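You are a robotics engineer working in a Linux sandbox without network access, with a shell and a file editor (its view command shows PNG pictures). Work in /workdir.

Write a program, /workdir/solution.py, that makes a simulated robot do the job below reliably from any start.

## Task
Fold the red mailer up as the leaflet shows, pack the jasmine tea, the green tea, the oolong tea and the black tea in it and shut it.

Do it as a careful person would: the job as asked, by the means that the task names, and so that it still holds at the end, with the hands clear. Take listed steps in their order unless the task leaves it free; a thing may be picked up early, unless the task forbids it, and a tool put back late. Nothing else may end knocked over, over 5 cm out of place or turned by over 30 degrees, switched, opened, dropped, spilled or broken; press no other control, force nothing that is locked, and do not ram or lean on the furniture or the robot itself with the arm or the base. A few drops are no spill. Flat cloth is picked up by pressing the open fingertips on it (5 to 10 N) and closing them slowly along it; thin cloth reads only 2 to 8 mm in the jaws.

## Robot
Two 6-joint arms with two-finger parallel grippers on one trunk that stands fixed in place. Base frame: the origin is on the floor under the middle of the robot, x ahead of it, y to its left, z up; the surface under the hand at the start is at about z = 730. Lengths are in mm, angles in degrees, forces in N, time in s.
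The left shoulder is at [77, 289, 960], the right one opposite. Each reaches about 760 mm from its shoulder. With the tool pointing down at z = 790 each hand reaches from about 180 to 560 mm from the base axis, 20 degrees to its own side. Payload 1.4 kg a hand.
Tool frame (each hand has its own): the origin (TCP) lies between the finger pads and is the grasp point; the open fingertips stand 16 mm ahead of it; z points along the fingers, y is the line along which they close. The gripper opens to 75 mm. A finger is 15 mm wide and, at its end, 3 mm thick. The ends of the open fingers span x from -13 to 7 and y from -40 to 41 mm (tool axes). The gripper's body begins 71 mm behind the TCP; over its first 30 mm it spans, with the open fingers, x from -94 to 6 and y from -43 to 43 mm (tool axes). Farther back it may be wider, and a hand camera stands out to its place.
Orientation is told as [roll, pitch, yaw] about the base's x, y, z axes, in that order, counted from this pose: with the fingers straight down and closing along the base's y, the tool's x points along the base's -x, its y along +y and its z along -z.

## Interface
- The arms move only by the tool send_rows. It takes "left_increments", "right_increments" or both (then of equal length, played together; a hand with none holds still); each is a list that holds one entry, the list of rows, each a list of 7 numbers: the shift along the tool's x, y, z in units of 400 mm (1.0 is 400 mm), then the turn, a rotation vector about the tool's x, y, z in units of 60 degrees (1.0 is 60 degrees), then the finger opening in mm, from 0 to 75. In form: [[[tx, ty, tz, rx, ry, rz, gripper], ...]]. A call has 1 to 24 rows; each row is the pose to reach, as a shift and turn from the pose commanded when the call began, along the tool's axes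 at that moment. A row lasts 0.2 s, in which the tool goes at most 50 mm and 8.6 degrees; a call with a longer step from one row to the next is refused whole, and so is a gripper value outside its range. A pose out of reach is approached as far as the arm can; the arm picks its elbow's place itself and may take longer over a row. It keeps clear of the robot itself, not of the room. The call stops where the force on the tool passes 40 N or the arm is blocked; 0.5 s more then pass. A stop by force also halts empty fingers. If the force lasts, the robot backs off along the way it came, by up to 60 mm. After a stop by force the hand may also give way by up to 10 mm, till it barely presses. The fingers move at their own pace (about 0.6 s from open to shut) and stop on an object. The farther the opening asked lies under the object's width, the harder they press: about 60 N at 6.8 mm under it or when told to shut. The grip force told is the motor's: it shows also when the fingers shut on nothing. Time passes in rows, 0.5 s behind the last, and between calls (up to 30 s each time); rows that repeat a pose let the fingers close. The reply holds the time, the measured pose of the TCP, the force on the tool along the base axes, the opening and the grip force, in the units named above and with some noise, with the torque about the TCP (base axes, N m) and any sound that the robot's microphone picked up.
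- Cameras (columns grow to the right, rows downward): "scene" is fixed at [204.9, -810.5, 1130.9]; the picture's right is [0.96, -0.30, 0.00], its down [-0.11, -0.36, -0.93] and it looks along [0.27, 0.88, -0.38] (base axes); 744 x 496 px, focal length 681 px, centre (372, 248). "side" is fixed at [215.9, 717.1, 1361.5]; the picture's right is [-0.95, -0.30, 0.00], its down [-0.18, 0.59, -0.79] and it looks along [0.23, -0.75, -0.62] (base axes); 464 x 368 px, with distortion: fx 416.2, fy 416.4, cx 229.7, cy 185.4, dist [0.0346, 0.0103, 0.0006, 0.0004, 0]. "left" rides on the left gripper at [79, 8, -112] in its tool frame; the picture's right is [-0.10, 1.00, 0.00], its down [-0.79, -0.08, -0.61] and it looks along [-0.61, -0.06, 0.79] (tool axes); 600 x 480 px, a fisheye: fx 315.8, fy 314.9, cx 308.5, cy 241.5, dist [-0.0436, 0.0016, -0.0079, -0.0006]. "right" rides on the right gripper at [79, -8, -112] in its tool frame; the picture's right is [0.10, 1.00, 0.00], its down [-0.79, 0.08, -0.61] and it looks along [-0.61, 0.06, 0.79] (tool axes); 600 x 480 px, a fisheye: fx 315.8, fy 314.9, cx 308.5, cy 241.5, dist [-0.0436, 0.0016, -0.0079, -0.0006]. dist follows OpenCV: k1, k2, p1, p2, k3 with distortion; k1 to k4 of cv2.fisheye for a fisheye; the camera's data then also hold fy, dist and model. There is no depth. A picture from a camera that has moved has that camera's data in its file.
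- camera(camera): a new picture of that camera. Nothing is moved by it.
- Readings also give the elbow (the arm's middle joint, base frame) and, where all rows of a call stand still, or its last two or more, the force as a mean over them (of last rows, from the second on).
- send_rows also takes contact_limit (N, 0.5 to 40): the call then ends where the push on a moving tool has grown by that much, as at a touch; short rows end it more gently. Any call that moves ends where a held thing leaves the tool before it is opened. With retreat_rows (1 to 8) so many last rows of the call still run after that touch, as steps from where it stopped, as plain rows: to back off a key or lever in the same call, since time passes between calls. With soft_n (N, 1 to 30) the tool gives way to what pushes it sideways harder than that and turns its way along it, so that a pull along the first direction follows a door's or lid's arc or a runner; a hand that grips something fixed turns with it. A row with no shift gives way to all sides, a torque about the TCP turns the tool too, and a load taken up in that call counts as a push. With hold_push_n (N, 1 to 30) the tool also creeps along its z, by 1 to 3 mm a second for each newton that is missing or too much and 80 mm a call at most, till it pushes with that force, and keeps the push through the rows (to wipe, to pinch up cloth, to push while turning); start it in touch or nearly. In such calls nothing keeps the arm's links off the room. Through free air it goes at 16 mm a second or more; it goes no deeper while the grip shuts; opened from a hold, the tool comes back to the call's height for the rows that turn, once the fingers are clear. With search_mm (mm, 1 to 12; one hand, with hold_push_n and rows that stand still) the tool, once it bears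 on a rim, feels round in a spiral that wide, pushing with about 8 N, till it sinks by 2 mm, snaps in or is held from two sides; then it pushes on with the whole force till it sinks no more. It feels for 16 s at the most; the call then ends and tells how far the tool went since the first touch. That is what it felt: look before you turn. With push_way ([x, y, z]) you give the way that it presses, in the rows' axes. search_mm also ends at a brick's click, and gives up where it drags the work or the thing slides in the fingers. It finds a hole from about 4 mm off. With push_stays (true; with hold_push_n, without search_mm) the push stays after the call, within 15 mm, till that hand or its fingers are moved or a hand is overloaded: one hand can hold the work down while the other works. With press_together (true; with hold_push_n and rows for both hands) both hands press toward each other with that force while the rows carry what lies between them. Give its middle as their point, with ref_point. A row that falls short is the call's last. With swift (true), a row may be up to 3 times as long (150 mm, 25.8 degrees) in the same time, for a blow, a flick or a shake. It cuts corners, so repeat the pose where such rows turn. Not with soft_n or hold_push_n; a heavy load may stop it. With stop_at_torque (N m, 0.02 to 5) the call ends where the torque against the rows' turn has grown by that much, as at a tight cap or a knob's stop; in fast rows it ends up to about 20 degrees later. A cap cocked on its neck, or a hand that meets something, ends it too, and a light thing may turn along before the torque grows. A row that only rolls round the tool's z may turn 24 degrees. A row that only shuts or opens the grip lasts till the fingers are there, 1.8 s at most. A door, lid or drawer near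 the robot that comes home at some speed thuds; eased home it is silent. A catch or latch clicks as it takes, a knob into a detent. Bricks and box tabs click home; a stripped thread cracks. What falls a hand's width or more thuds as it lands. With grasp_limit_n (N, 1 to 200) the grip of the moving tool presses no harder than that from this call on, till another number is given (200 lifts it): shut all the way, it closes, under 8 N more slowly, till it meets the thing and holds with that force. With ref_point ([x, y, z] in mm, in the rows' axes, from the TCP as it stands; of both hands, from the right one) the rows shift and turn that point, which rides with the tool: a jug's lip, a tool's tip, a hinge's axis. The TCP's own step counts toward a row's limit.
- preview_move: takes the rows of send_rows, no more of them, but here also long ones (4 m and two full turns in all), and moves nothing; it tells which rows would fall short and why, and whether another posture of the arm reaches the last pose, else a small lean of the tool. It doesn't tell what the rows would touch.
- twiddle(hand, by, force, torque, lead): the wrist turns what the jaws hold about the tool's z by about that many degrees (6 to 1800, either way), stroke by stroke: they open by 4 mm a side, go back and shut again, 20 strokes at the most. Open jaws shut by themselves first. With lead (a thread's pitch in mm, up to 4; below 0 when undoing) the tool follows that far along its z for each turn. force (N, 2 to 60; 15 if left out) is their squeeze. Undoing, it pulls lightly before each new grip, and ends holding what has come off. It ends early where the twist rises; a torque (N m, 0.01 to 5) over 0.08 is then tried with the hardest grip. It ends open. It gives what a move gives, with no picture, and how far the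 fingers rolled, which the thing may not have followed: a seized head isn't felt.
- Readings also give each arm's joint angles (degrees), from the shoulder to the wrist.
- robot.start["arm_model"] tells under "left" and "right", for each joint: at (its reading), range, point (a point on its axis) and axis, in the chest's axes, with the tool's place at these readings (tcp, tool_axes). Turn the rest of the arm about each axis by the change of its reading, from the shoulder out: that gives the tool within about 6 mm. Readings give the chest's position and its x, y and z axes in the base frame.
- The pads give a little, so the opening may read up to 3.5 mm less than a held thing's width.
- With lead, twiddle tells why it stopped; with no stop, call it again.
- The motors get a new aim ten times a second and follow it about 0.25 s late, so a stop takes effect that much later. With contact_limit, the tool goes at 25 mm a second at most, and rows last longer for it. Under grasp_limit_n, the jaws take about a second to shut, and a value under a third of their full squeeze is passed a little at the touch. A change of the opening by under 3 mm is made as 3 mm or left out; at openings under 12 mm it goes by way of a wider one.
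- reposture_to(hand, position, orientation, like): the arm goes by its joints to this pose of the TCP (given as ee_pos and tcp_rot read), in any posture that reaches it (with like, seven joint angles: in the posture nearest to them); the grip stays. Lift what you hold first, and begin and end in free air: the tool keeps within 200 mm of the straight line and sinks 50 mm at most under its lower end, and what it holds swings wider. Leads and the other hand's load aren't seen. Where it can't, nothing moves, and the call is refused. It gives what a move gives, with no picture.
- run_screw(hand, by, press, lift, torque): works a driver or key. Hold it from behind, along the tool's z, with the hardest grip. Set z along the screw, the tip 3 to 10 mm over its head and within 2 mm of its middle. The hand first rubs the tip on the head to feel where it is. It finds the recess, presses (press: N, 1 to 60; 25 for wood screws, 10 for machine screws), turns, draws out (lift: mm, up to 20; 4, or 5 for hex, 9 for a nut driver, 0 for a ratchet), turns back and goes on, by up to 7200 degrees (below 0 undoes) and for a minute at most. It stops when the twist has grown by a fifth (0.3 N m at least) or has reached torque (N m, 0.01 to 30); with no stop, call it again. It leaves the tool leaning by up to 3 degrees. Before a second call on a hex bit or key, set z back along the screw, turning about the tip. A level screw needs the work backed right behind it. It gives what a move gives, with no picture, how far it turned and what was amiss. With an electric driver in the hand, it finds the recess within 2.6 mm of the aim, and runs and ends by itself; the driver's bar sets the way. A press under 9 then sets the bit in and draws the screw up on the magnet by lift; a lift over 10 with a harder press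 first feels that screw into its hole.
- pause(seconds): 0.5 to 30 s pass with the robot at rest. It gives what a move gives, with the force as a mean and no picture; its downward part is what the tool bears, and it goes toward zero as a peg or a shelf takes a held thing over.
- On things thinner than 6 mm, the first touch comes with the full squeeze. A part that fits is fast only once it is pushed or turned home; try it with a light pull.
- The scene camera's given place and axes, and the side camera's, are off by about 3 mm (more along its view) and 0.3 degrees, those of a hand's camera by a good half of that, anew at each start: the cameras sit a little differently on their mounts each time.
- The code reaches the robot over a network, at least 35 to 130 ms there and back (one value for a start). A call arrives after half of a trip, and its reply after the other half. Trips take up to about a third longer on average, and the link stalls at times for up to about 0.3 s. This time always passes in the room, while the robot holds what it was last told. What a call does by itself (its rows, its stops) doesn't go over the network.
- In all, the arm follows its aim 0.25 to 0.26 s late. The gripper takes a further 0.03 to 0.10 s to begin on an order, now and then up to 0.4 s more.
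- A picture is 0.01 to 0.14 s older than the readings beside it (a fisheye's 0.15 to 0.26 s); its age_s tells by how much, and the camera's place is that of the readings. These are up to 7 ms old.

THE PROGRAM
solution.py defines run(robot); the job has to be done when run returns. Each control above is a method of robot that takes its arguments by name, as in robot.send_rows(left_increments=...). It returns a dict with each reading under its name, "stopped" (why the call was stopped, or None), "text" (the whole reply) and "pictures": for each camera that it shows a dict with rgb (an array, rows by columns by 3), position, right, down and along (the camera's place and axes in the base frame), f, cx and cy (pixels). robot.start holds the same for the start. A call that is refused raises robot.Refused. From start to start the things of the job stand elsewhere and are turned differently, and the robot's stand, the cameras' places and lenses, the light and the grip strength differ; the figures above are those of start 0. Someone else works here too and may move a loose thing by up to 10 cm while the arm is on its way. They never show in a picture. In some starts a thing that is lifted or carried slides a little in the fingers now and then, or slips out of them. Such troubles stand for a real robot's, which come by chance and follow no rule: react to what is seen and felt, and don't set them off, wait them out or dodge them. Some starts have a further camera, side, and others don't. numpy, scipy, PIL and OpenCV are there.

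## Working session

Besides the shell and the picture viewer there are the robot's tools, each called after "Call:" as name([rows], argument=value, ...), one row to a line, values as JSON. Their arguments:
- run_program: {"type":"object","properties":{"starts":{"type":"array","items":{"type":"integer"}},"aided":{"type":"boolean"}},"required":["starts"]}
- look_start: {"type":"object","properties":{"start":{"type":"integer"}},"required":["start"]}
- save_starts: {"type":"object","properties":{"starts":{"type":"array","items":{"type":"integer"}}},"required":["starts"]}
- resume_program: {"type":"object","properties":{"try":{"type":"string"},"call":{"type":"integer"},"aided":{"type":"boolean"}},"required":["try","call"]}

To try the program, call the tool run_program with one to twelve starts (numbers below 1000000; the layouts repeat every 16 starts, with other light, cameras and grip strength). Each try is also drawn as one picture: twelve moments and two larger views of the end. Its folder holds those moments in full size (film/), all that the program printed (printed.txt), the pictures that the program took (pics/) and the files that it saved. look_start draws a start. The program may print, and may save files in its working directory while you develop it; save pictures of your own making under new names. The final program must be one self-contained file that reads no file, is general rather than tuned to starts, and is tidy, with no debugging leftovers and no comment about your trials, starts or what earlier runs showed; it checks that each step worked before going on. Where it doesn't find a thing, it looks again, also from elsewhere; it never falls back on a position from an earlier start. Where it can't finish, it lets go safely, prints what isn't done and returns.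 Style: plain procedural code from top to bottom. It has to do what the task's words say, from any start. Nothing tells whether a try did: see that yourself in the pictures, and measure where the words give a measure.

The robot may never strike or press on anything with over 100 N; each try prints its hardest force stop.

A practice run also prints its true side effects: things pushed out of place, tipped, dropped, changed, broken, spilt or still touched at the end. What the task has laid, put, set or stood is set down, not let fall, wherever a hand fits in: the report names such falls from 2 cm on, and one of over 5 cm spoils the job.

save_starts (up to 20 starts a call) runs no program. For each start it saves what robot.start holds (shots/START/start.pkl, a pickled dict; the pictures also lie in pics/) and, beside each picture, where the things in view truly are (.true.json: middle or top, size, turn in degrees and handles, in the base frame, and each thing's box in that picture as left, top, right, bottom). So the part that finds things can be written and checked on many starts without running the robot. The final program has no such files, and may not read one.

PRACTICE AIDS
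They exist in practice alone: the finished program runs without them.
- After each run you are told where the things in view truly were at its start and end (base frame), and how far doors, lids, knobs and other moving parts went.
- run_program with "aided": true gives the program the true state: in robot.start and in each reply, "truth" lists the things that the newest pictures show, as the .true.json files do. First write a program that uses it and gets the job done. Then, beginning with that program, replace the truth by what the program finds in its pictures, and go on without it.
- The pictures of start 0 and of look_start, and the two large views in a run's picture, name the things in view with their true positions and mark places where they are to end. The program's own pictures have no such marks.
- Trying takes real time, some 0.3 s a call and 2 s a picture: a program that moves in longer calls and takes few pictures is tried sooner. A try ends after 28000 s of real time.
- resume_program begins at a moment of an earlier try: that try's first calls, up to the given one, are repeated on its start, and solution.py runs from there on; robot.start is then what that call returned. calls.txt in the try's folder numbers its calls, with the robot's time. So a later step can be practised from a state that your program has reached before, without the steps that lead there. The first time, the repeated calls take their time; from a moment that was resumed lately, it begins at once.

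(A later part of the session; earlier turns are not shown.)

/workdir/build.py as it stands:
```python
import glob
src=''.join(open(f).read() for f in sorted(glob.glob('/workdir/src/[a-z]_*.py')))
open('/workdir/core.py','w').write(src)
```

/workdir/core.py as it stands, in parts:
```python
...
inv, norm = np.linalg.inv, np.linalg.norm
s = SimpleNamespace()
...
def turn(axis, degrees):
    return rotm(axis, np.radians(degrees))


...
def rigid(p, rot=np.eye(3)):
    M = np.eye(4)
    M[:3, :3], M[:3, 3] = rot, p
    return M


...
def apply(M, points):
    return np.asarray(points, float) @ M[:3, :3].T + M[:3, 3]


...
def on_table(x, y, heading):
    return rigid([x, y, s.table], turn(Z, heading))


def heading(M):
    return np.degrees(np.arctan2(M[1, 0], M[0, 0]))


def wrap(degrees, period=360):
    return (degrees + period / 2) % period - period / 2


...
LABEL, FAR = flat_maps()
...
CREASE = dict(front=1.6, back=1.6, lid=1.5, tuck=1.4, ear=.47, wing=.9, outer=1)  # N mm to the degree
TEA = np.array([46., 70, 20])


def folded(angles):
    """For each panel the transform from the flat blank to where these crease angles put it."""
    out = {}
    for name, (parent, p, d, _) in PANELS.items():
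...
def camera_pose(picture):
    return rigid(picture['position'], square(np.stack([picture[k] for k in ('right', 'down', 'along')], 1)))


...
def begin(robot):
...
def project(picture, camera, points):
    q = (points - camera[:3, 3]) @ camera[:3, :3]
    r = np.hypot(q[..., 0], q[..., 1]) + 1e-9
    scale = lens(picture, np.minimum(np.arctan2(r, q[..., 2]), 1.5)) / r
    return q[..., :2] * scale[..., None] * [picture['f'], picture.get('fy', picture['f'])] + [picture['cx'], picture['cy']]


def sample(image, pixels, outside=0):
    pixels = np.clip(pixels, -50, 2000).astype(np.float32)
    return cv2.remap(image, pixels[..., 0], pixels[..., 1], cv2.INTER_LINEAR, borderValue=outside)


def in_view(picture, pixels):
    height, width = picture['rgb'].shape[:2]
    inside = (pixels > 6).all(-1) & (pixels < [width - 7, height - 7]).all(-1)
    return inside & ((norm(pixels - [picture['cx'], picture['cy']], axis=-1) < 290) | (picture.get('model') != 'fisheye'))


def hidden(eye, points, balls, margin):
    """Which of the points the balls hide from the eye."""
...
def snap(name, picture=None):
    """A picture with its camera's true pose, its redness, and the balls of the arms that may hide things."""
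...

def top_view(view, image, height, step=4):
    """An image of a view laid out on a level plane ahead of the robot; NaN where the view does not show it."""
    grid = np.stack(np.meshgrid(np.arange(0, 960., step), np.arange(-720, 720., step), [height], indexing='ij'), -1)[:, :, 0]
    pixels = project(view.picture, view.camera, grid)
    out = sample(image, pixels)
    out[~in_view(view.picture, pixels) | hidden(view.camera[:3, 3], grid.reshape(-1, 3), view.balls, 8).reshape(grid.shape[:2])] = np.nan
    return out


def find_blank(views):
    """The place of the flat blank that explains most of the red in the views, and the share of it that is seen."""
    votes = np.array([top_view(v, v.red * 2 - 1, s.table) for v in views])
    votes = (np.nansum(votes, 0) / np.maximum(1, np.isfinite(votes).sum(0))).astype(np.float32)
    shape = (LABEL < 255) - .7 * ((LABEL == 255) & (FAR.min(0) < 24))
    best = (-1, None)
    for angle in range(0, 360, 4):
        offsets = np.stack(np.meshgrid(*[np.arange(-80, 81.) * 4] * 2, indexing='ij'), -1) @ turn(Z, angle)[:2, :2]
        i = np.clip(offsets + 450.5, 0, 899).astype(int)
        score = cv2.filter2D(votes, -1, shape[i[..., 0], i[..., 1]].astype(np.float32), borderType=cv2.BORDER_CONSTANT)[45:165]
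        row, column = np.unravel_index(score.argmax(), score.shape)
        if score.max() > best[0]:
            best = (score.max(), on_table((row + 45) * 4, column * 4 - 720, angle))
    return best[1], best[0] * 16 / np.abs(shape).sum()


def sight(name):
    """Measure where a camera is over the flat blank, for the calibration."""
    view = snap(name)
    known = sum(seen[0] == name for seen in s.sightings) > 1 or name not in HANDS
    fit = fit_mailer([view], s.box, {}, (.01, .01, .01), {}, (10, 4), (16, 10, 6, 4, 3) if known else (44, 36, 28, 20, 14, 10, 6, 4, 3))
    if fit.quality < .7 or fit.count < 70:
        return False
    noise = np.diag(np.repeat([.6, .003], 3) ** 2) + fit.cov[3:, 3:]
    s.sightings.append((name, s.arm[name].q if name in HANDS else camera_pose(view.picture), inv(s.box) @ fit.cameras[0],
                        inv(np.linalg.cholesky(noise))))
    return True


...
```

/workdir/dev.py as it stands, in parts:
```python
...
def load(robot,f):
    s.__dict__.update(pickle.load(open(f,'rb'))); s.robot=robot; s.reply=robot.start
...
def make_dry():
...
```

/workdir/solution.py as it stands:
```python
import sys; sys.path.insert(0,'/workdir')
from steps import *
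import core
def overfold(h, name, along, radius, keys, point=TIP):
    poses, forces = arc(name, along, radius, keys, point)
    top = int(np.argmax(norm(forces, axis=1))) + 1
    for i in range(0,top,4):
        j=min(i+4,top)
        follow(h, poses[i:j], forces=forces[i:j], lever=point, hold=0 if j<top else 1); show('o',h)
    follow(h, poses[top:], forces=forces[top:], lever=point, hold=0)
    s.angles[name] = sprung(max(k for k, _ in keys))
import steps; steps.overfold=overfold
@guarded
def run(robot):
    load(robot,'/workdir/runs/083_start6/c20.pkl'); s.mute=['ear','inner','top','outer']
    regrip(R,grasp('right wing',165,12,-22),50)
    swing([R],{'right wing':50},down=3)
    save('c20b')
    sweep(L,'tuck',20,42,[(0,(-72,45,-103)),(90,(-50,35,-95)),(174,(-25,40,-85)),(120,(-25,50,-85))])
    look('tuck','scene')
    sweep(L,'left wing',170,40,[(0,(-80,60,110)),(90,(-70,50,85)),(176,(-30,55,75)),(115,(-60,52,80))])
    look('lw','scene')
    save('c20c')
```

View /workdir/tmp/lay0.png

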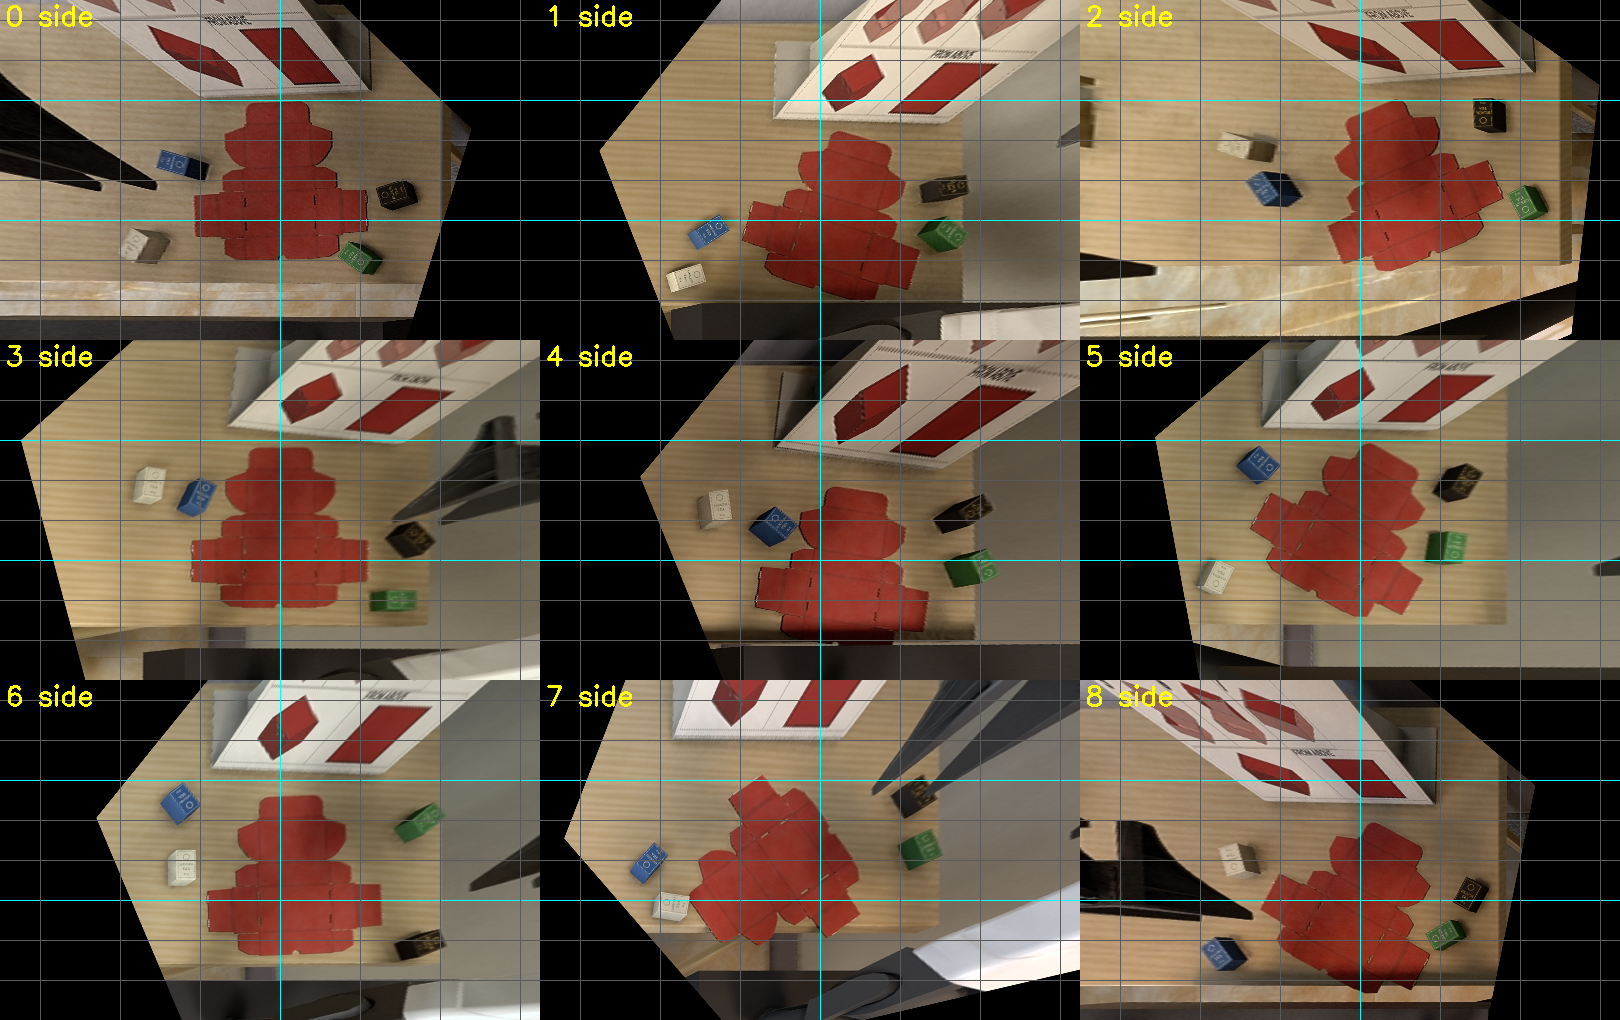

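View /workdir/tmp/lay1.png

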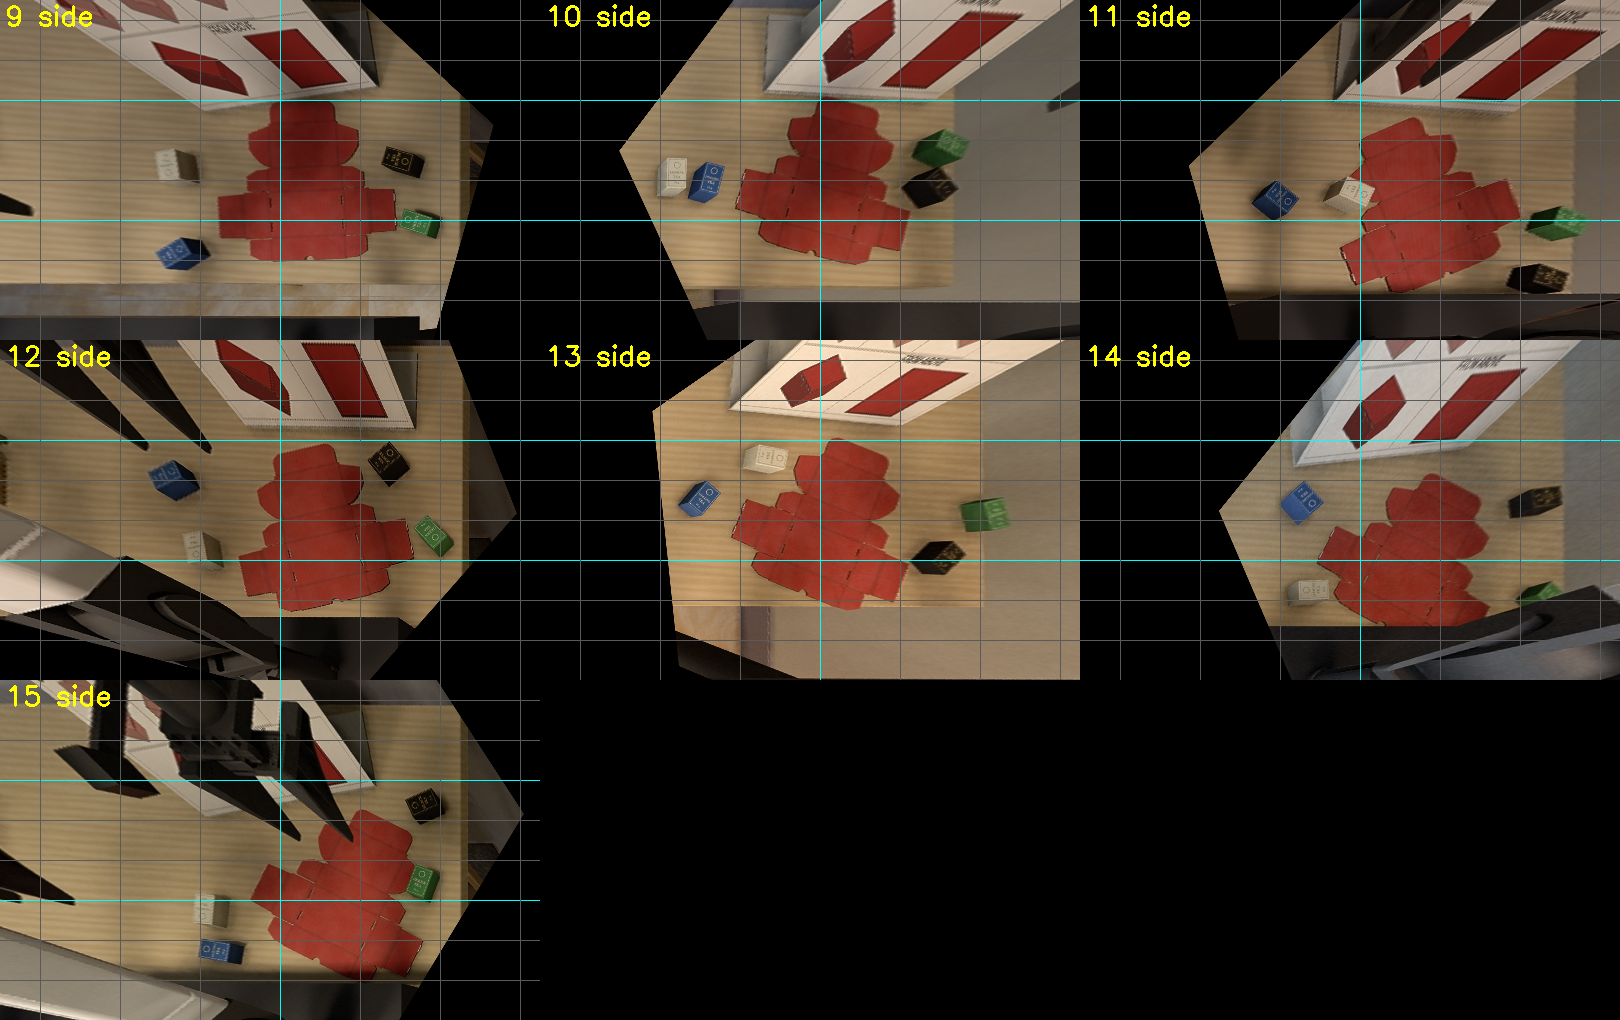

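```bash
cd /workdir; for r in 052 054 056 063 064 065 072 079 080 081 082; do echo "== $r"; sed -n '/def run/,$p' runs/${r}_start6/solution.py | tail -n +2; done
```

```text
== 052
    load(robot,'/workdir/runs/039_start6/c1.pkl')
    wrench(L,(0,151),-Y,62,attitude(L,0,25),(46,46,46))
    trace('end')
    go(L,at([0,215,60],attitude(L,0,30,20)))
    survey(('scene',L),bent={'left top':10,'left inner':20})
    save('c2')
== 054
    load(robot,'/workdir/runs/052_start6/c2.pkl'); s.teas=true_teas()
    s.angles={'left inner':35}
    take(L,'left inner',grasp('left inner',0,27,25),{'left inner':48},(0,36,0))
    swing(L,{'left inner':60,'left top':20},on_table(380,-40,-6))
    swing(L,{'left inner':80,'left top':55})
    swing(L,{'left inner':40,'left top':15})
    survey(('scene',R),bent={'left top':10,'left inner':10})
    save('c3')
    wrench(R,(0,-151),Y,62,attitude(R,0,18),(46,46))
    go(R,at([0,-215,60],attitude(R,0,30,20)))
    s.angles['right inner']=28
    survey(('scene',R),bent={'right top':5,'right inner':15})
    take(R,'right inner',grasp('right inner',0,27,12),{'right inner':48},(0,-36,0))
    swing(R,{'right inner':80,'right top':55})
    swing(R,{'right inner':40,'right top':20})
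    let_go(R,(0,-25,35))
    survey(('scene',R),bent={'right top':10,'right inner':15})
    save('c4')
    wrench(R,(-50,-50),X,64,attitude(R,90,25),(24,34,34))
    s.angles['front']=22
    go(R,at([-110,-50,70],attitude(R,90,25)))
    survey(('scene',R),bent={'front':15})
    save('c5')
== 056
    load(robot,'/workdir/runs/054_start6/c5.pkl')
    swing([L],{},on_table(402,-35,-10)); anchor(L); survey(('scene',R))
    A=attitude(R,90,20,-25); point=(2,np.sign((A@DOWN)[0,1])*-18,16)
    travel(R,at([-130,-40,25],A,point),36)
    go(R,at([-120,-40,9],A,point),step=10)
    overfold(R,'front',-40,45,[(11,A),(90,A),(163,attitude(R,90,20,-8)),(105,A)],point)
    go(R,backed(s.arm[R].aim,40,30),force=np.zeros(3))
    survey(('scene',R),bent={'front':10})
    swing([L],{},on_table(372,-45,-18)); anchor(L)
    survey(('scene',R))
    save('c6')
    wrench(R,(180,-75),Y,57,attitude(R,0,32),(42,42))
    s.angles['right wing']=27
    go(R,at([175,-130,60],attitude(R,0,32,20)))
    survey(('scene',R),bent={'right wing':10})
    take(R,'right wing',grasp('right wing',182,25,-15),{'right wing':48},(0,-36,0))
    save('c7')
    swing([R],{'back':30,'right wing':30}); swing([R],{'back':70,'right wing':8})
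    swing(HANDS,{},on_table(402,12,-20)); anchor(L)
    regrip(R,grasp('right wing',187,22,-58),50)
    swing([R],{'back':110,'right wing':3});swing([R],{'back':142,'right wing':0})
    look('top')
    swing([R],{'back':78,'right wing':10})
    let_go(R,(10,-50,40),30)
    s.angles.update({'back':70,'right wing':20})
    survey(('scene',R),bent={'back':10,'lid':5,'right wing':10})
    save('c8')
== 063
    load(robot,'/workdir/runs/056_start6/c8.pkl'); s.angles['front']=73; s.arm[R].holds=None
    A=pointing(0,30,90); B=pointing(0,10,90)
    poses,forces=arc('front',-30,50,[(62,A),(100,A),(143,B)])
    travel(R,backed(poses[0],15,15),0); go(R,poses[0],step=10)
    follow(R,poses,forces=forces,lever=TIP,hold=0); trace('a',R)
    go(R,arc('front',-30,50,[(140,B),(158,B)])[0][-1],force=s.box[:3,:3]@[.3,0,-.95]*26,step=4,lever=TIP,hold=3); trace('b',R)
    go(R,s.arm[R].aim,lever=TIP,hold=8); trace('c',R)
    go(R,poses[-1],force=forces[-1],lever=TIP,step=5,hold=0)
    follow(R,poses[::-1][:-2],forces=np.zeros(3),hold=0); go(R,backed(s.arm[R].aim,30,20))
    s.angles.update({'front':88,'left front ear':-28,'right front ear':-28})
    survey(('scene',R),bent={'front':6,'left front ear':10,'right front ear':10,'back':3})
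    save('c9')
    ear(R,'right front ear',-85,[(s.angles['right front ear']-18,(-20,25,90)),(20,(70,35,95)),(90,(100,50,80)),(168,(130,40,80)),(110,(100,45,80))],35)
    s.angles['front']-=14
    survey(('scene',R),bent={'right front ear':10,'front':8})
    ear(R,'right back ear',87,[(-18,(150,45,-90)),(30,(90,45,-30)),(90,(45,40,-35)),(168,(10,50,-20)),(110,(45,42,-30))])
    s.angles['back']-=15
    survey(('scene',R),bent={'right back ear':10,'back':6})
    swing([L],{},on_table(405,-25,15)); anchor(L); survey(('scene',R))
    save('c10')
    take(R,'right inner',grasp('right inner',-10,30,25),{},(-17,-19,31),30)
    for o,i in ((30,50),(60,40),(95,35),(50,50)): swing([R],{'right outer':o,'right inner':i},hold=0)
    let_go(R,(-17,-5,45),30)
    s.angles.update({'right outer':42,'right inner':60})
    first=rollpose(R,38,45,45,56)
    travel(R,backed(first,20,0),56)
    survey(('scene',R),bent={'right outer':8,'right inner':8,'front':4,'back':4})
    go(R,first,rollpose(R,65,55,45,56),rollpose(R,90,65,45,52),step=10,gap=52,hold=0)
    go(R,rollpose(R,90,90,31,46),rollpose(R,90,112,17,39),step=8,gap=39,force=-3*Z); trace('half',R)
    s.angles.update({'right outer':90,'right inner':105,'right top':7,'right front ear':91,'right back ear':91})
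    let_go(L,(-15,20,35),30)
    survey(('scene',L),bent={'front':4,'back':4,'left front ear':8})
    save('c11')
== 064
    load(robot,'/workdir/runs/063_start6/c10.pkl'); s.angles['back']=51; s.angles['left front ear']=-24
    take(R,'right inner',grasp('right inner',-10,30,25),{},(-17,-19,31),30); anchor(R)
    let_go(L,(-5,25,35),30)
    ear(L,'left back ear',90,[(-20,(-100,30,70)),(30,(-75,40,40)),(90,(-60,40,20)),(172,(-40,40,10)),(110,(-55,40,15))])
    survey(('scene',L),bent={'left back ear':10,'back':6,'left front ear':6})
    ear(L,'left front ear',-85,[(s.angles['left front ear']-18,(-10,15,-85)),(20,(-45,45,-105)),(90,(-100,40,-95)),(168,(-110,40,-95)),(110,(-100,40,-95))],35)
    A=pointing(0,30,-90); keys=[(62,A),(95,A),(78,A)]
    first=arc('front',40,45,keys)[0][0]
    travel(L,backed(first,15,15),0); go(L,first,step=10)
    overfold(L,'front',40,45,keys); s.angles['front']=89
    go(L,backed(s.arm[L].aim,30,40),force=np.zeros(3))
    travel(L,at([0,110,110],turn(Y,-15)),36)
    survey(('scene',L),bent={'left back ear':5,'back':6,'left front ear':6,'front':4})
    save('c11')
    G=grasp('left back ear',90,32,-40)
    way=-(carried('left back ear',s.angles)@G)[:3,2]*40
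    take(L,'left back ear',G,{},way,30)
    swing([L],{'back':75,'left back ear':88})
    go(L,s.arm[L].aim,force=-6*Z,lever=(0,-50,16)); look('held',L,'scene')
    for o,i in ((30,50),(60,40),(92,35),(50,50)): swing([R],{'right outer':o,'right inner':i},hold=0)
    let_go(R,(-17,-5,45),30)
    s.angles.update({'right outer':42,'right inner':60})
    first=rollpose(R,38,45,45,56)
    travel(R,backed(first,20,0),56)
    swing([L],{'back':92},down=5)
    survey(('scene',R),bent={'right outer':8,'right inner':8,'front':4,'back':4})
    save('c12')
== 065
    load(robot,'/workdir/runs/064_start6/c11.pkl'); s.angles['back']=62; s.angles['left back ear']=52
    survey(('scene',L),bent={'left back ear':5,'back':4})
    G=grasp('left back ear',90,34,-36)
    way=-(carried('left back ear',s.angles)@G)[:3,2]*40
    take(L,'left back ear',G,{},way,30)
    swing([L],{'back':78})
    go(L,s.arm[L].aim,force=-3*Z,lever=(0,-50,16)); look('held',L,'scene')
    for o,i in ((30,45),(60,28),(92,12),(50,45)): swing([R],{'right outer':o,'right inner':i},hold=0)
    let_go(R,(-17,-10,45),30)
    s.angles.update({'right outer':42,'right inner':45})
    first=rollpose(R,38,45,45,56)
    travel(R,backed(first,20,0),56)
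    swing([L],{'back':92},down=6)
    survey(('scene',R),bent={'right outer':8,'right inner':8,'front':4,'back':4})
    save('c12')
    for k in ((38,45,45,56),(65,55,45,56),(90,65,45,52),(90,90,31,46),(90,115,17,39),(90,135,6,32),(90,165,0,16),(90,180,0,8)):
        go(R,rollpose(R,*k),gap=k[3],step=10); trace(str(k),R)
    grip(R,20); trace('shut',R); look('end',R,'scene')
== 072
    load(robot,'/workdir/runs/065_start6/c12.pkl'); s.angles['right inner']=52; s.angles['back']=91
    s.box=on_table(410,-43,10)
    swing([L],{'back':77},down=6)
    go(R,scoop(R,24,85,50,48),gap=48)
    for k in ((34,50,50,46),(55,45,48,48),(75,44,46,50),(91,42,45,52),(91,37,31,46),(91,35,17,39),(91,33,6,32),(91,30,0,16)):
        go(R,scoop(R,*k),gap=k[3],step=10); trace(str(k),R)
        if k[1]==42: swing([L],{'back':89},down=6)
    go(R,scoop(R,91,29,0,8),gap=[0],hold=4,grasp_limit_n=20); trace('shut',R)
    go(R,scoop(R,91,28,0,12),gap=[15],hold=2); trace('loose',R); look('',R)
    save('c13')
    for z,f in ((19,0),(17,8),(16,16),(15,23)):
        go(R,scoop(R,90,z,0,12),step=4,force=-Z*f,lever=(13,0,-72),hold=3); trace(str((z,f)),R)
    go(R,scoop(R,90,15,0,8),gap=[0],lever=(13,0,-72),hold=6,grasp_limit_n=6); trace('shut',R)
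    look('end',R,'scene')
    save('c14')
== 079
    load(robot,'/workdir/runs/072_start6/c13.pkl')
    go(R,ridge(R,0),step=4,gap=[15],lever=THROAT,hold=0)
    go(R,ridge(R,9),step=4,force=-Z*12,lever=THROAT,hold=0)
    for f in (18,22,25,28,31):
        follow(R,[ridge(R,r) for r in (12,15,15,12,9,6,6,9,12)],forces=[-Z*f],lever=THROAT,hold=1); trace(str((f,tip(R,THROAT))),R)
        if s.heard>=2: break
    go(R,s.arm[R].aim,force=np.zeros(3),lever=THROAT,hold=2)
    go(R,ridge(R,0,89,70),gap=[34],lever=THROAT,hold=1); trace('open',R)
    save('c14')
== 080
    load(robot,'/workdir/runs/079_start6/c14.pkl')
    s.angles.update({'front':90,'back':89,'right outer':90,'right top':84,'right inner':96,'right front ear':90,'right back ear':90,'left front ear':79,'left inner':49,'right wing':13,'left top':0})
    M=at([0,-89,35],turn(Y,-35))
    go(R,at([10,-89,45],turn(Y,-48)),M,step=10,gap=30); grip(R,20); hold_wall(R,R,M); anchor(R,5)
    way=-(carried('left back ear',s.angles)@s.arm[L].holds[1])[:3,2]*50
    let_go(L,way,30)
    go(L,backed(s.arm[L].aim,20,30))
    swing([R],{},on_table(405,25,-14),down=2); anchor(R,8)
    survey(('scene',L),bent={'left back ear':5,'back':4,'left front ear':5})
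    A=(-50,46,-95)
    ear(L,'left back ear',97,[(s.angles['left back ear']-18,A),(168,A),(110,A)])
    take(L,'left inner',grasp('left inner',-10,30,25),{},(-17,19,31),30)
    save('c17')
    for o,i in ((10,49),(30,45),(60,28),(92,12),(50,45)): swing([L],{'left outer':o,'left inner':i},hold=0)
    let_go(L,(-17,10,45),30); trace('free',L)
    s.angles.update({'left outer':38,'left inner':52})
    travel(L,scoop(L,24,85,50,48),48)
    save('c18')
    roll_in(L)
    latch(L)
    go(L,backed(s.arm[L].aim,0,50),hold=3)
    save('c19')
== 081
    load(robot,'/workdir/runs/080_start6/c17.pkl')
    for o,i in ((30,45),(60,28),(94,12),(50,45)): swing([L],{'left outer':o,'left inner':i},hold=0)
    let_go(L,(-17,10,45),30); trace('free',L)
    s.angles.update({'left outer':38,'left inner':52})
    travel(L,scoop(L,18,115,50,48),48)
    save('c18')
    go(L,scoop(L,24,85,50,48),step=12); trace('first',L)
    roll_in(L)
    latch(L)
    go(L,backed(s.arm[L].aim,0,50),hold=3)
    save('c19')
== 082
    load(robot,'/workdir/runs/081_start6/c18.pkl'); s.mute=['right']
    roll_in(L)
    latch(L)
    go(L,backed(s.arm[L].aim,0,50),hold=3)
    save('c19')
```

```bash
cd /workdir && cat > tmp/teastat.py <<'EOF'
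import sys; sys.path.insert(0,'/workdir')
from core import *
import pickle,json,glob
np.set_printoptions(precision=2,suppress=True,linewidth=200)
def truth(k):
    T={}
    for f in glob.glob(f'/workdir/shots/{k}/pics/*.true.json'):
        d=json.load(open(f)); d=d if isinstance(d,list) else d.get('things',d)
        for t in d: T[t['name']]=t
    return T
if __name__=='__main__':
  out={}; crops=[]
  for k in range(16):
    st=pickle.load(open(f'/workdir/shots/{k}/start.pkl','rb')); T=truth(k)
    s.table=730.; m=T['red mailer']; box=on_table(*m['centre'][:2],m['yaw']+90)
    for c in ('scene','side'):
        p=st['pictures'][c]; cam=camera_pose(p)
        i=np.argwhere((FAR.min(0)>15)&(FAR.min(0)<60))[::50]-450.
        px=project(p,cam,apply(box,np.c_[i,i[:,0]*0])); px=px[in_view(p,px)]
        tab=np.median(sample(p['rgb'],px[None])[0],0)
        f=lambda c:(lambda l:np.stack([l[...,0]-l[...,1],l[...,2]-l[...,1],l[...,1]],-1))(np.log(c+6.))
        out.setdefault('table',[]).append(f(tab))
        for n in ('jasmine','oolong','green','black'):
            t=T[n+' tea']; M=rigid(t['centre'],turn(Z,t['yaw']))
            g=np.stack(np.meshgrid(np.linspace(-17,17,8),np.linspace(-28,28,12),[10]),-1).reshape(-1,3)
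            px=project(p,cam,apply(M,g))
            if in_view(p,px).all(): out.setdefault(n,[]).append(np.median(f(sample(p['rgb'],px[None])[0]),0)-f(tab))
            if k<8 and c=='side':
                q=project(p,cam,M[:3,3]); crops.append(cv2.resize(cv2.getRectSubPix(p['rgb'],(64,64),tuple(map(float,q))),(128,128)))
  for n,v in out.items(): print(n,len(v),*np.percentile(v,[0,10,50,90,100],axis=0))
  print(T['green tea'])
  cv2.imwrite('/workdir/tmp/m.png',np.hstack([np.vstack(crops[i*4:i*4+4]) for i in range(8)])[...,::-1])
EOF
python tmp/teastat.py
```

```text
table 32 [ 0.09 -0.38  4.58] [ 0.14 -0.36  4.61] [ 0.17 -0.31  4.81] [ 0.21 -0.25  4.9 ] [ 0.23 -0.2   5.01]
jasmine 32 [-0.13  0.09  0.14] [-0.11  0.1   0.25] [-0.1   0.14  0.35] [-0.08  0.17  0.49] [-0.07  0.2   0.51]
oolong 32 [-0.56  0.45 -0.69] [-0.52  0.49 -0.58] [-0.44  0.6  -0.37] [-0.31  0.67 -0.23] [-0.27  0.71  0.03]
green 32 [-0.65 -0.34 -1.07] [-0.56 -0.29 -0.28] [-0.5  -0.22 -0.13] [-0.37 -0.1   0.01] [-0.16  0.03  0.08]
black 32 [-0.11 -0.23 -1.8 ] [ 0.01 -0.2  -1.47] [ 0.05 -0.07 -1.1 ] [ 0.09  0.04 -0.89] [ 0.14  0.21 -0.67]
{'name': 'green tea', 'centre': [434.0, -366.0, 740.0], 'size': [46.0, 70.0, 20.0], 'yaw': -111.0, 'tilt': 0, 'foot_top_z': [730.0, 750.0], 'box': [66, 245, 100, 287]}
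```

View /workdir/tmp/m.png

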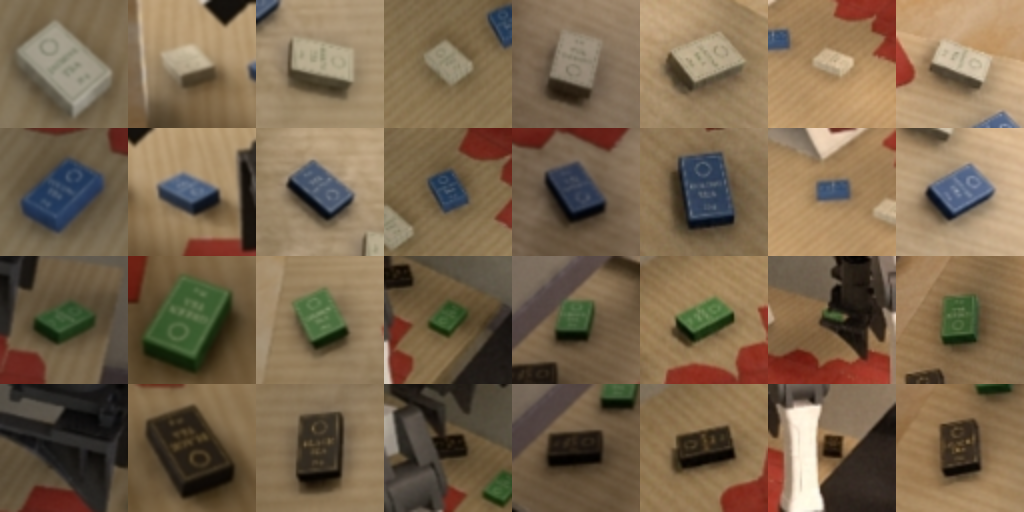

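```bash
cd /workdir && python - <<'EOF'
import re
p='src/d_see.py'; t=open(p).read()
a=t.index('def top_view'); b=t.index('def find_blank')
t=t[:a]+'''def top_view(view, image, corner, shape, step):
    """An image of a view laid out on a level grid that begins at corner; NaN where the view does not show it."""
    grid = corner + step * np.stack([*np.indices(shape), np.zeros(shape)], -1)
    pixels = project(view.picture, view.camera, grid)
    out = sample(image, pixels)
    coarse = grid[::3, ::3]
    covered = hidden(view.camera[:3, 3], coarse.reshape(-1, 3), view.balls, 4).reshape(coarse.shape[:2])
    out[~in_view(view.picture, pixels) | covered.repeat(3, 0).repeat(3, 1)[:shape[0], :shape[1]]] = np.nan
    return out


'''+t[b:]
t=t.replace("top_view(v, v.red * 2 - 1, s.table)","top_view(v, v.red * 2 - 1, (0, -720, s.table), (240, 360), 4)")
a=t.index('def sight')
t=t[:a]+'''def tint(rgb):
    """Red and blue against green, and brightness, as logarithms."""
    r, g, b = np.moveaxis(np.log(rgb + 6), -1, 0)
    return np.stack([r - g, b - g, g], -1)


def tea_likeness(view, name):
    """For each pixel, how much it looks like the top of that tea rather than like the table or anything else."""
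    if not hasattr(view, 'tint'):
        view.tint = tint(cv2.GaussianBlur(view.rgb, (0, 0), .8))
        wood = top_view(view, view.tint, (250, -320, s.table), (55, 100), 8).reshape(-1, 3)
        wood = wood[(wood[:, 0] - wood[:, 1] > .2) & (wood[:, 0] > 0) & (wood[:, 0] < .45) & (wood[:, 2] > 3.9)]
        view.tint -= np.median(wood, 0) if len(wood) > 30 else (.17, -.31, 4.8)
        view.tint[..., 2] = np.maximum(view.tint[..., 2], -1.3)
    tea, table = (np.exp(-.5 * (((view.tint - mean) / spread) ** 2).sum(-1)) for mean, spread in (TEA_TINT[name], TABLE_TINT))
    return (tea / (tea + table + .04)).astype(np.float32)


def match_tea(name, views, middle, span, step, yaws):
    """The best place for a tea within span of middle (a point under it), and how well it fits there, from 0 to 1."""
    pad, half = int(90 / step), int(span / step)
    corner = middle + [-(pad + half) * step, -(pad + half) * step, TEA[2]]
    maps = [top_view(v, tea_likeness(v, name), corner, (2 * (pad + half) + 1,) * 2, step) for v in views]
    best = (-9, None)
    for yaw in yaws:
        outline = (TEA[:2] / 2 * [(1, 1), (-1, 1), (-1, -1), (1, -1)]) @ turn(Z, yaw)[:2, :2].T
        total, seen = 0, 0
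        for view, likeness in zip(views, maps):
            toward = view.camera[:3, 3] - middle
            top, whole = np.zeros((2, 2 * pad + 1, 2 * pad + 1), np.uint8)
            for mask, points in ((top, outline), (whole, np.vstack([outline, outline + toward[:2] * TEA[2] / toward[2]]))):
                cv2.fillConvexPoly(mask, cv2.convexHull(np.int32((points[:, ::-1] / step + pad) * 16)), 1, shift=4)
            ring = (cv2.distanceTransform(1 - whole, cv2.DIST_L2, 3) * step < 13) & (whole == 0)
            weight = np.float32(top / top.sum() - ring / ring.sum())
            total += cv2.matchTemplate(np.nan_to_num(likeness - .5), weight, cv2.TM_CCORR)
            seen += cv2.matchTemplate(np.float32(np.isfinite(likeness)), np.abs(weight) / 2, cv2.TM_CCORR)
        score = total / np.maximum(seen, .8) * (1 - .25 * np.exp(-seen))
        i = np.unravel_index(score.argmax(), score.shape)
        if score[i] > best[0]:
            best = (score[i], rigid(middle + step * np.array([i[0] - half, i[1] - half, 0]), turn(Z, yaw)))
    return best[1], best[0]


def find_tea(name, views, middle, span):
    place, _ = match_tea(name, views, np.array(middle, float), span, 4, range(0, 180, 15))
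    return match_tea(name, views, place[:3, 3], 12, 1, heading(place) + np.arange(-16, 17, 2))


'''+t[a:]
open(p,'w').write(t)
p='src/b_model.py'; t=open(p).read()
t=t.replace("TEA = np.array([46., 70, 20])\n","""TEA = np.array([46., 70, 20])
# Colours as tint() gives them, counted from the table's: mean and spread.
TABLE_TINT = (0, 0, -.1), (.04, .055, .25)
TEA_TINT = {'jasmine tea': ((-.1, .14, .35), (.05, .07, .25)), 'green tea': ((-.5, -.22, -.2), (.18, .22, .7)),
            'oolong tea': ((-.46, .62, -.4), (.18, .2, .7)), 'black tea': ((.04, -.05, -1.3), (.2, .22, .3))}
""")
open(p,'w').write(t)
EOF
python build.py; cat > tmp/teat.py <<'EOF'
from teastat import *
import dev,time; dev.make_dry()
import core
for k in range(16):
    st=pickle.load(open(f'/workdir/shots/{k}/start.pkl','rb')); T=truth(k)
    class Rb: start=st
    begin(Rb)
    t0=time.time(); o=''
    for cams in (('scene','side',L,R)[:2],('scene',)):
      views=[snap(c,st['pictures'][c]) for c in cams]
      for n in TEA_TINT:
        M,sc=find_tea(n,views,(480,0,730),540); t=T[n]
        o+='%s %.2f %4.0f %3.0f|'%(n[:3],sc,norm(M[:2,3]-t['centre'][:2]),wrap(heading(M)-t['yaw'],180))
      o+='| '
    print(k,o,'%.1f'%(time.time()-t0))
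EOF
cd tmp && python teat.py
```

```text
0 jas 0.78    3  -2|gre 0.78    1  -4|ool 0.76    2   5|bla 0.77    4  -1|| jas 0.73    7   0|gre 0.80    3   0|ool 0.78    7   1|bla 0.77    4  -1||  2.0
1 jas 0.75    1   0|gre 0.70    3  -1|ool 0.80    2   2|bla 0.73    5  -1|| jas 0.82    3   0|gre 0.69    9   0|ool 0.83    3  -1|bla 0.78    7  -1||  2.0
2 jas 0.67    6   0|gre 0.81    4   1|ool 0.79    3   1|bla 0.72    1   0|| jas 0.70   10   0|gre 0.80    5   1|ool 0.77    5   1|bla 0.71    4   2||  1.9
3 jas 0.79    4   1|gre 0.73    5  -3|ool 0.79    4  -1|bla 0.63   23  69|| jas 0.82   12  -1|gre 0.77   21  -3|ool 0.81   13   1|bla 0.52   23  69||  2.0
4 jas 0.82    1   2|gre 0.70    6  -0|ool 0.83    4   1|bla 0.72   11  -1|| jas 0.83    3   0|gre 0.60   22  -1|ool 0.82    5   1|bla 0.77   19   1||  1.9
5 jas 0.82    3  -0|gre 0.73    1   1|ool 0.83    1   1|bla 0.74    1  -2|| jas 0.83    2  -0|gre 0.78   15  -1|ool 0.82    4   1|bla 0.78    9  -2||  2.0
6 jas 0.81    1   2|gre 0.72    4   2|ool 0.78    1  -3|bla 0.70    3  -3|| jas 0.82    3   0|gre 0.72    4   2|ool 0.82    3  -1|bla 0.75    5   1||  1.9
7 jas 0.77    4   0|gre 0.77    4  -2|ool 0.80    3  -1|bla 0.74    3  -1|| jas 0.83    4   0|gre 0.74    5  -2|ool 0.83    6  -1|bla 0.41  680  59||  1.9
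8 jas 0.79    1   2|gre 0.73    6   0|ool 0.82    1   0|bla 0.77    4   1|| jas 0.70    4   0|gre 0.76    6   0|ool 0.77    5  -1|bla 0.70    4  -1||  1.9
9 jas 0.66  481  29|gre 0.76    1   1|ool 0.72    2   4|bla 0.72    4   3|| jas 0.79   22  -1|gre 0.81    5   1|ool 0.80   16  -2|bla 0.75    4   1||  2.0
10 jas 0.81    5   0|gre 0.68    3   1|ool 0.79    5   2|bla 0.61  804 -24|| jas 0.83    6   0|gre 0.60   23 -60|ool 0.82    9   0|bla 0.75   17  -1||  2.2
11 jas 0.83   14   1|gre 0.64    6   2|ool 0.82    9   0|bla 0.55  538 -17|| jas 0.83   14   1|gre 0.65   36  -8|ool 0.81    9   0|bla 0.42  695  20||  1.9
12 jas 0.72    6   2|gre 0.79    3   1|ool 0.76    3  -2|bla 0.64    1   6|| jas 0.79    9  -2|gre 0.82    4   1|ool 0.68   57   7|bla 0.76    7   0||  1.9
13 jas 0.84    4   0|gre 0.73    5   1|ool 0.83    4  -3|bla 0.78    4  -1|| jas 0.84    4   0|gre 0.62   46  -5|ool 0.83    4  -1|bla 0.79    7  -1||  1.9
14 jas 0.56  746  46|gre 0.52    3  -6|ool 0.82    2   3|bla 0.74    3   1|| jas 0.54  402 -21|gre 0.54   21  69|ool 0.82    3  -1|bla 0.78    5  -1||  1.9
15 jas 0.76    5   2|gre 0.81    4   0|ool 0.81    2   2|bla 0.61    3   1|| jas 0.80    5   1|gre 0.80    1   2|ool 0.81    2   1|bla 0.60    2  -1||  2.0
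```

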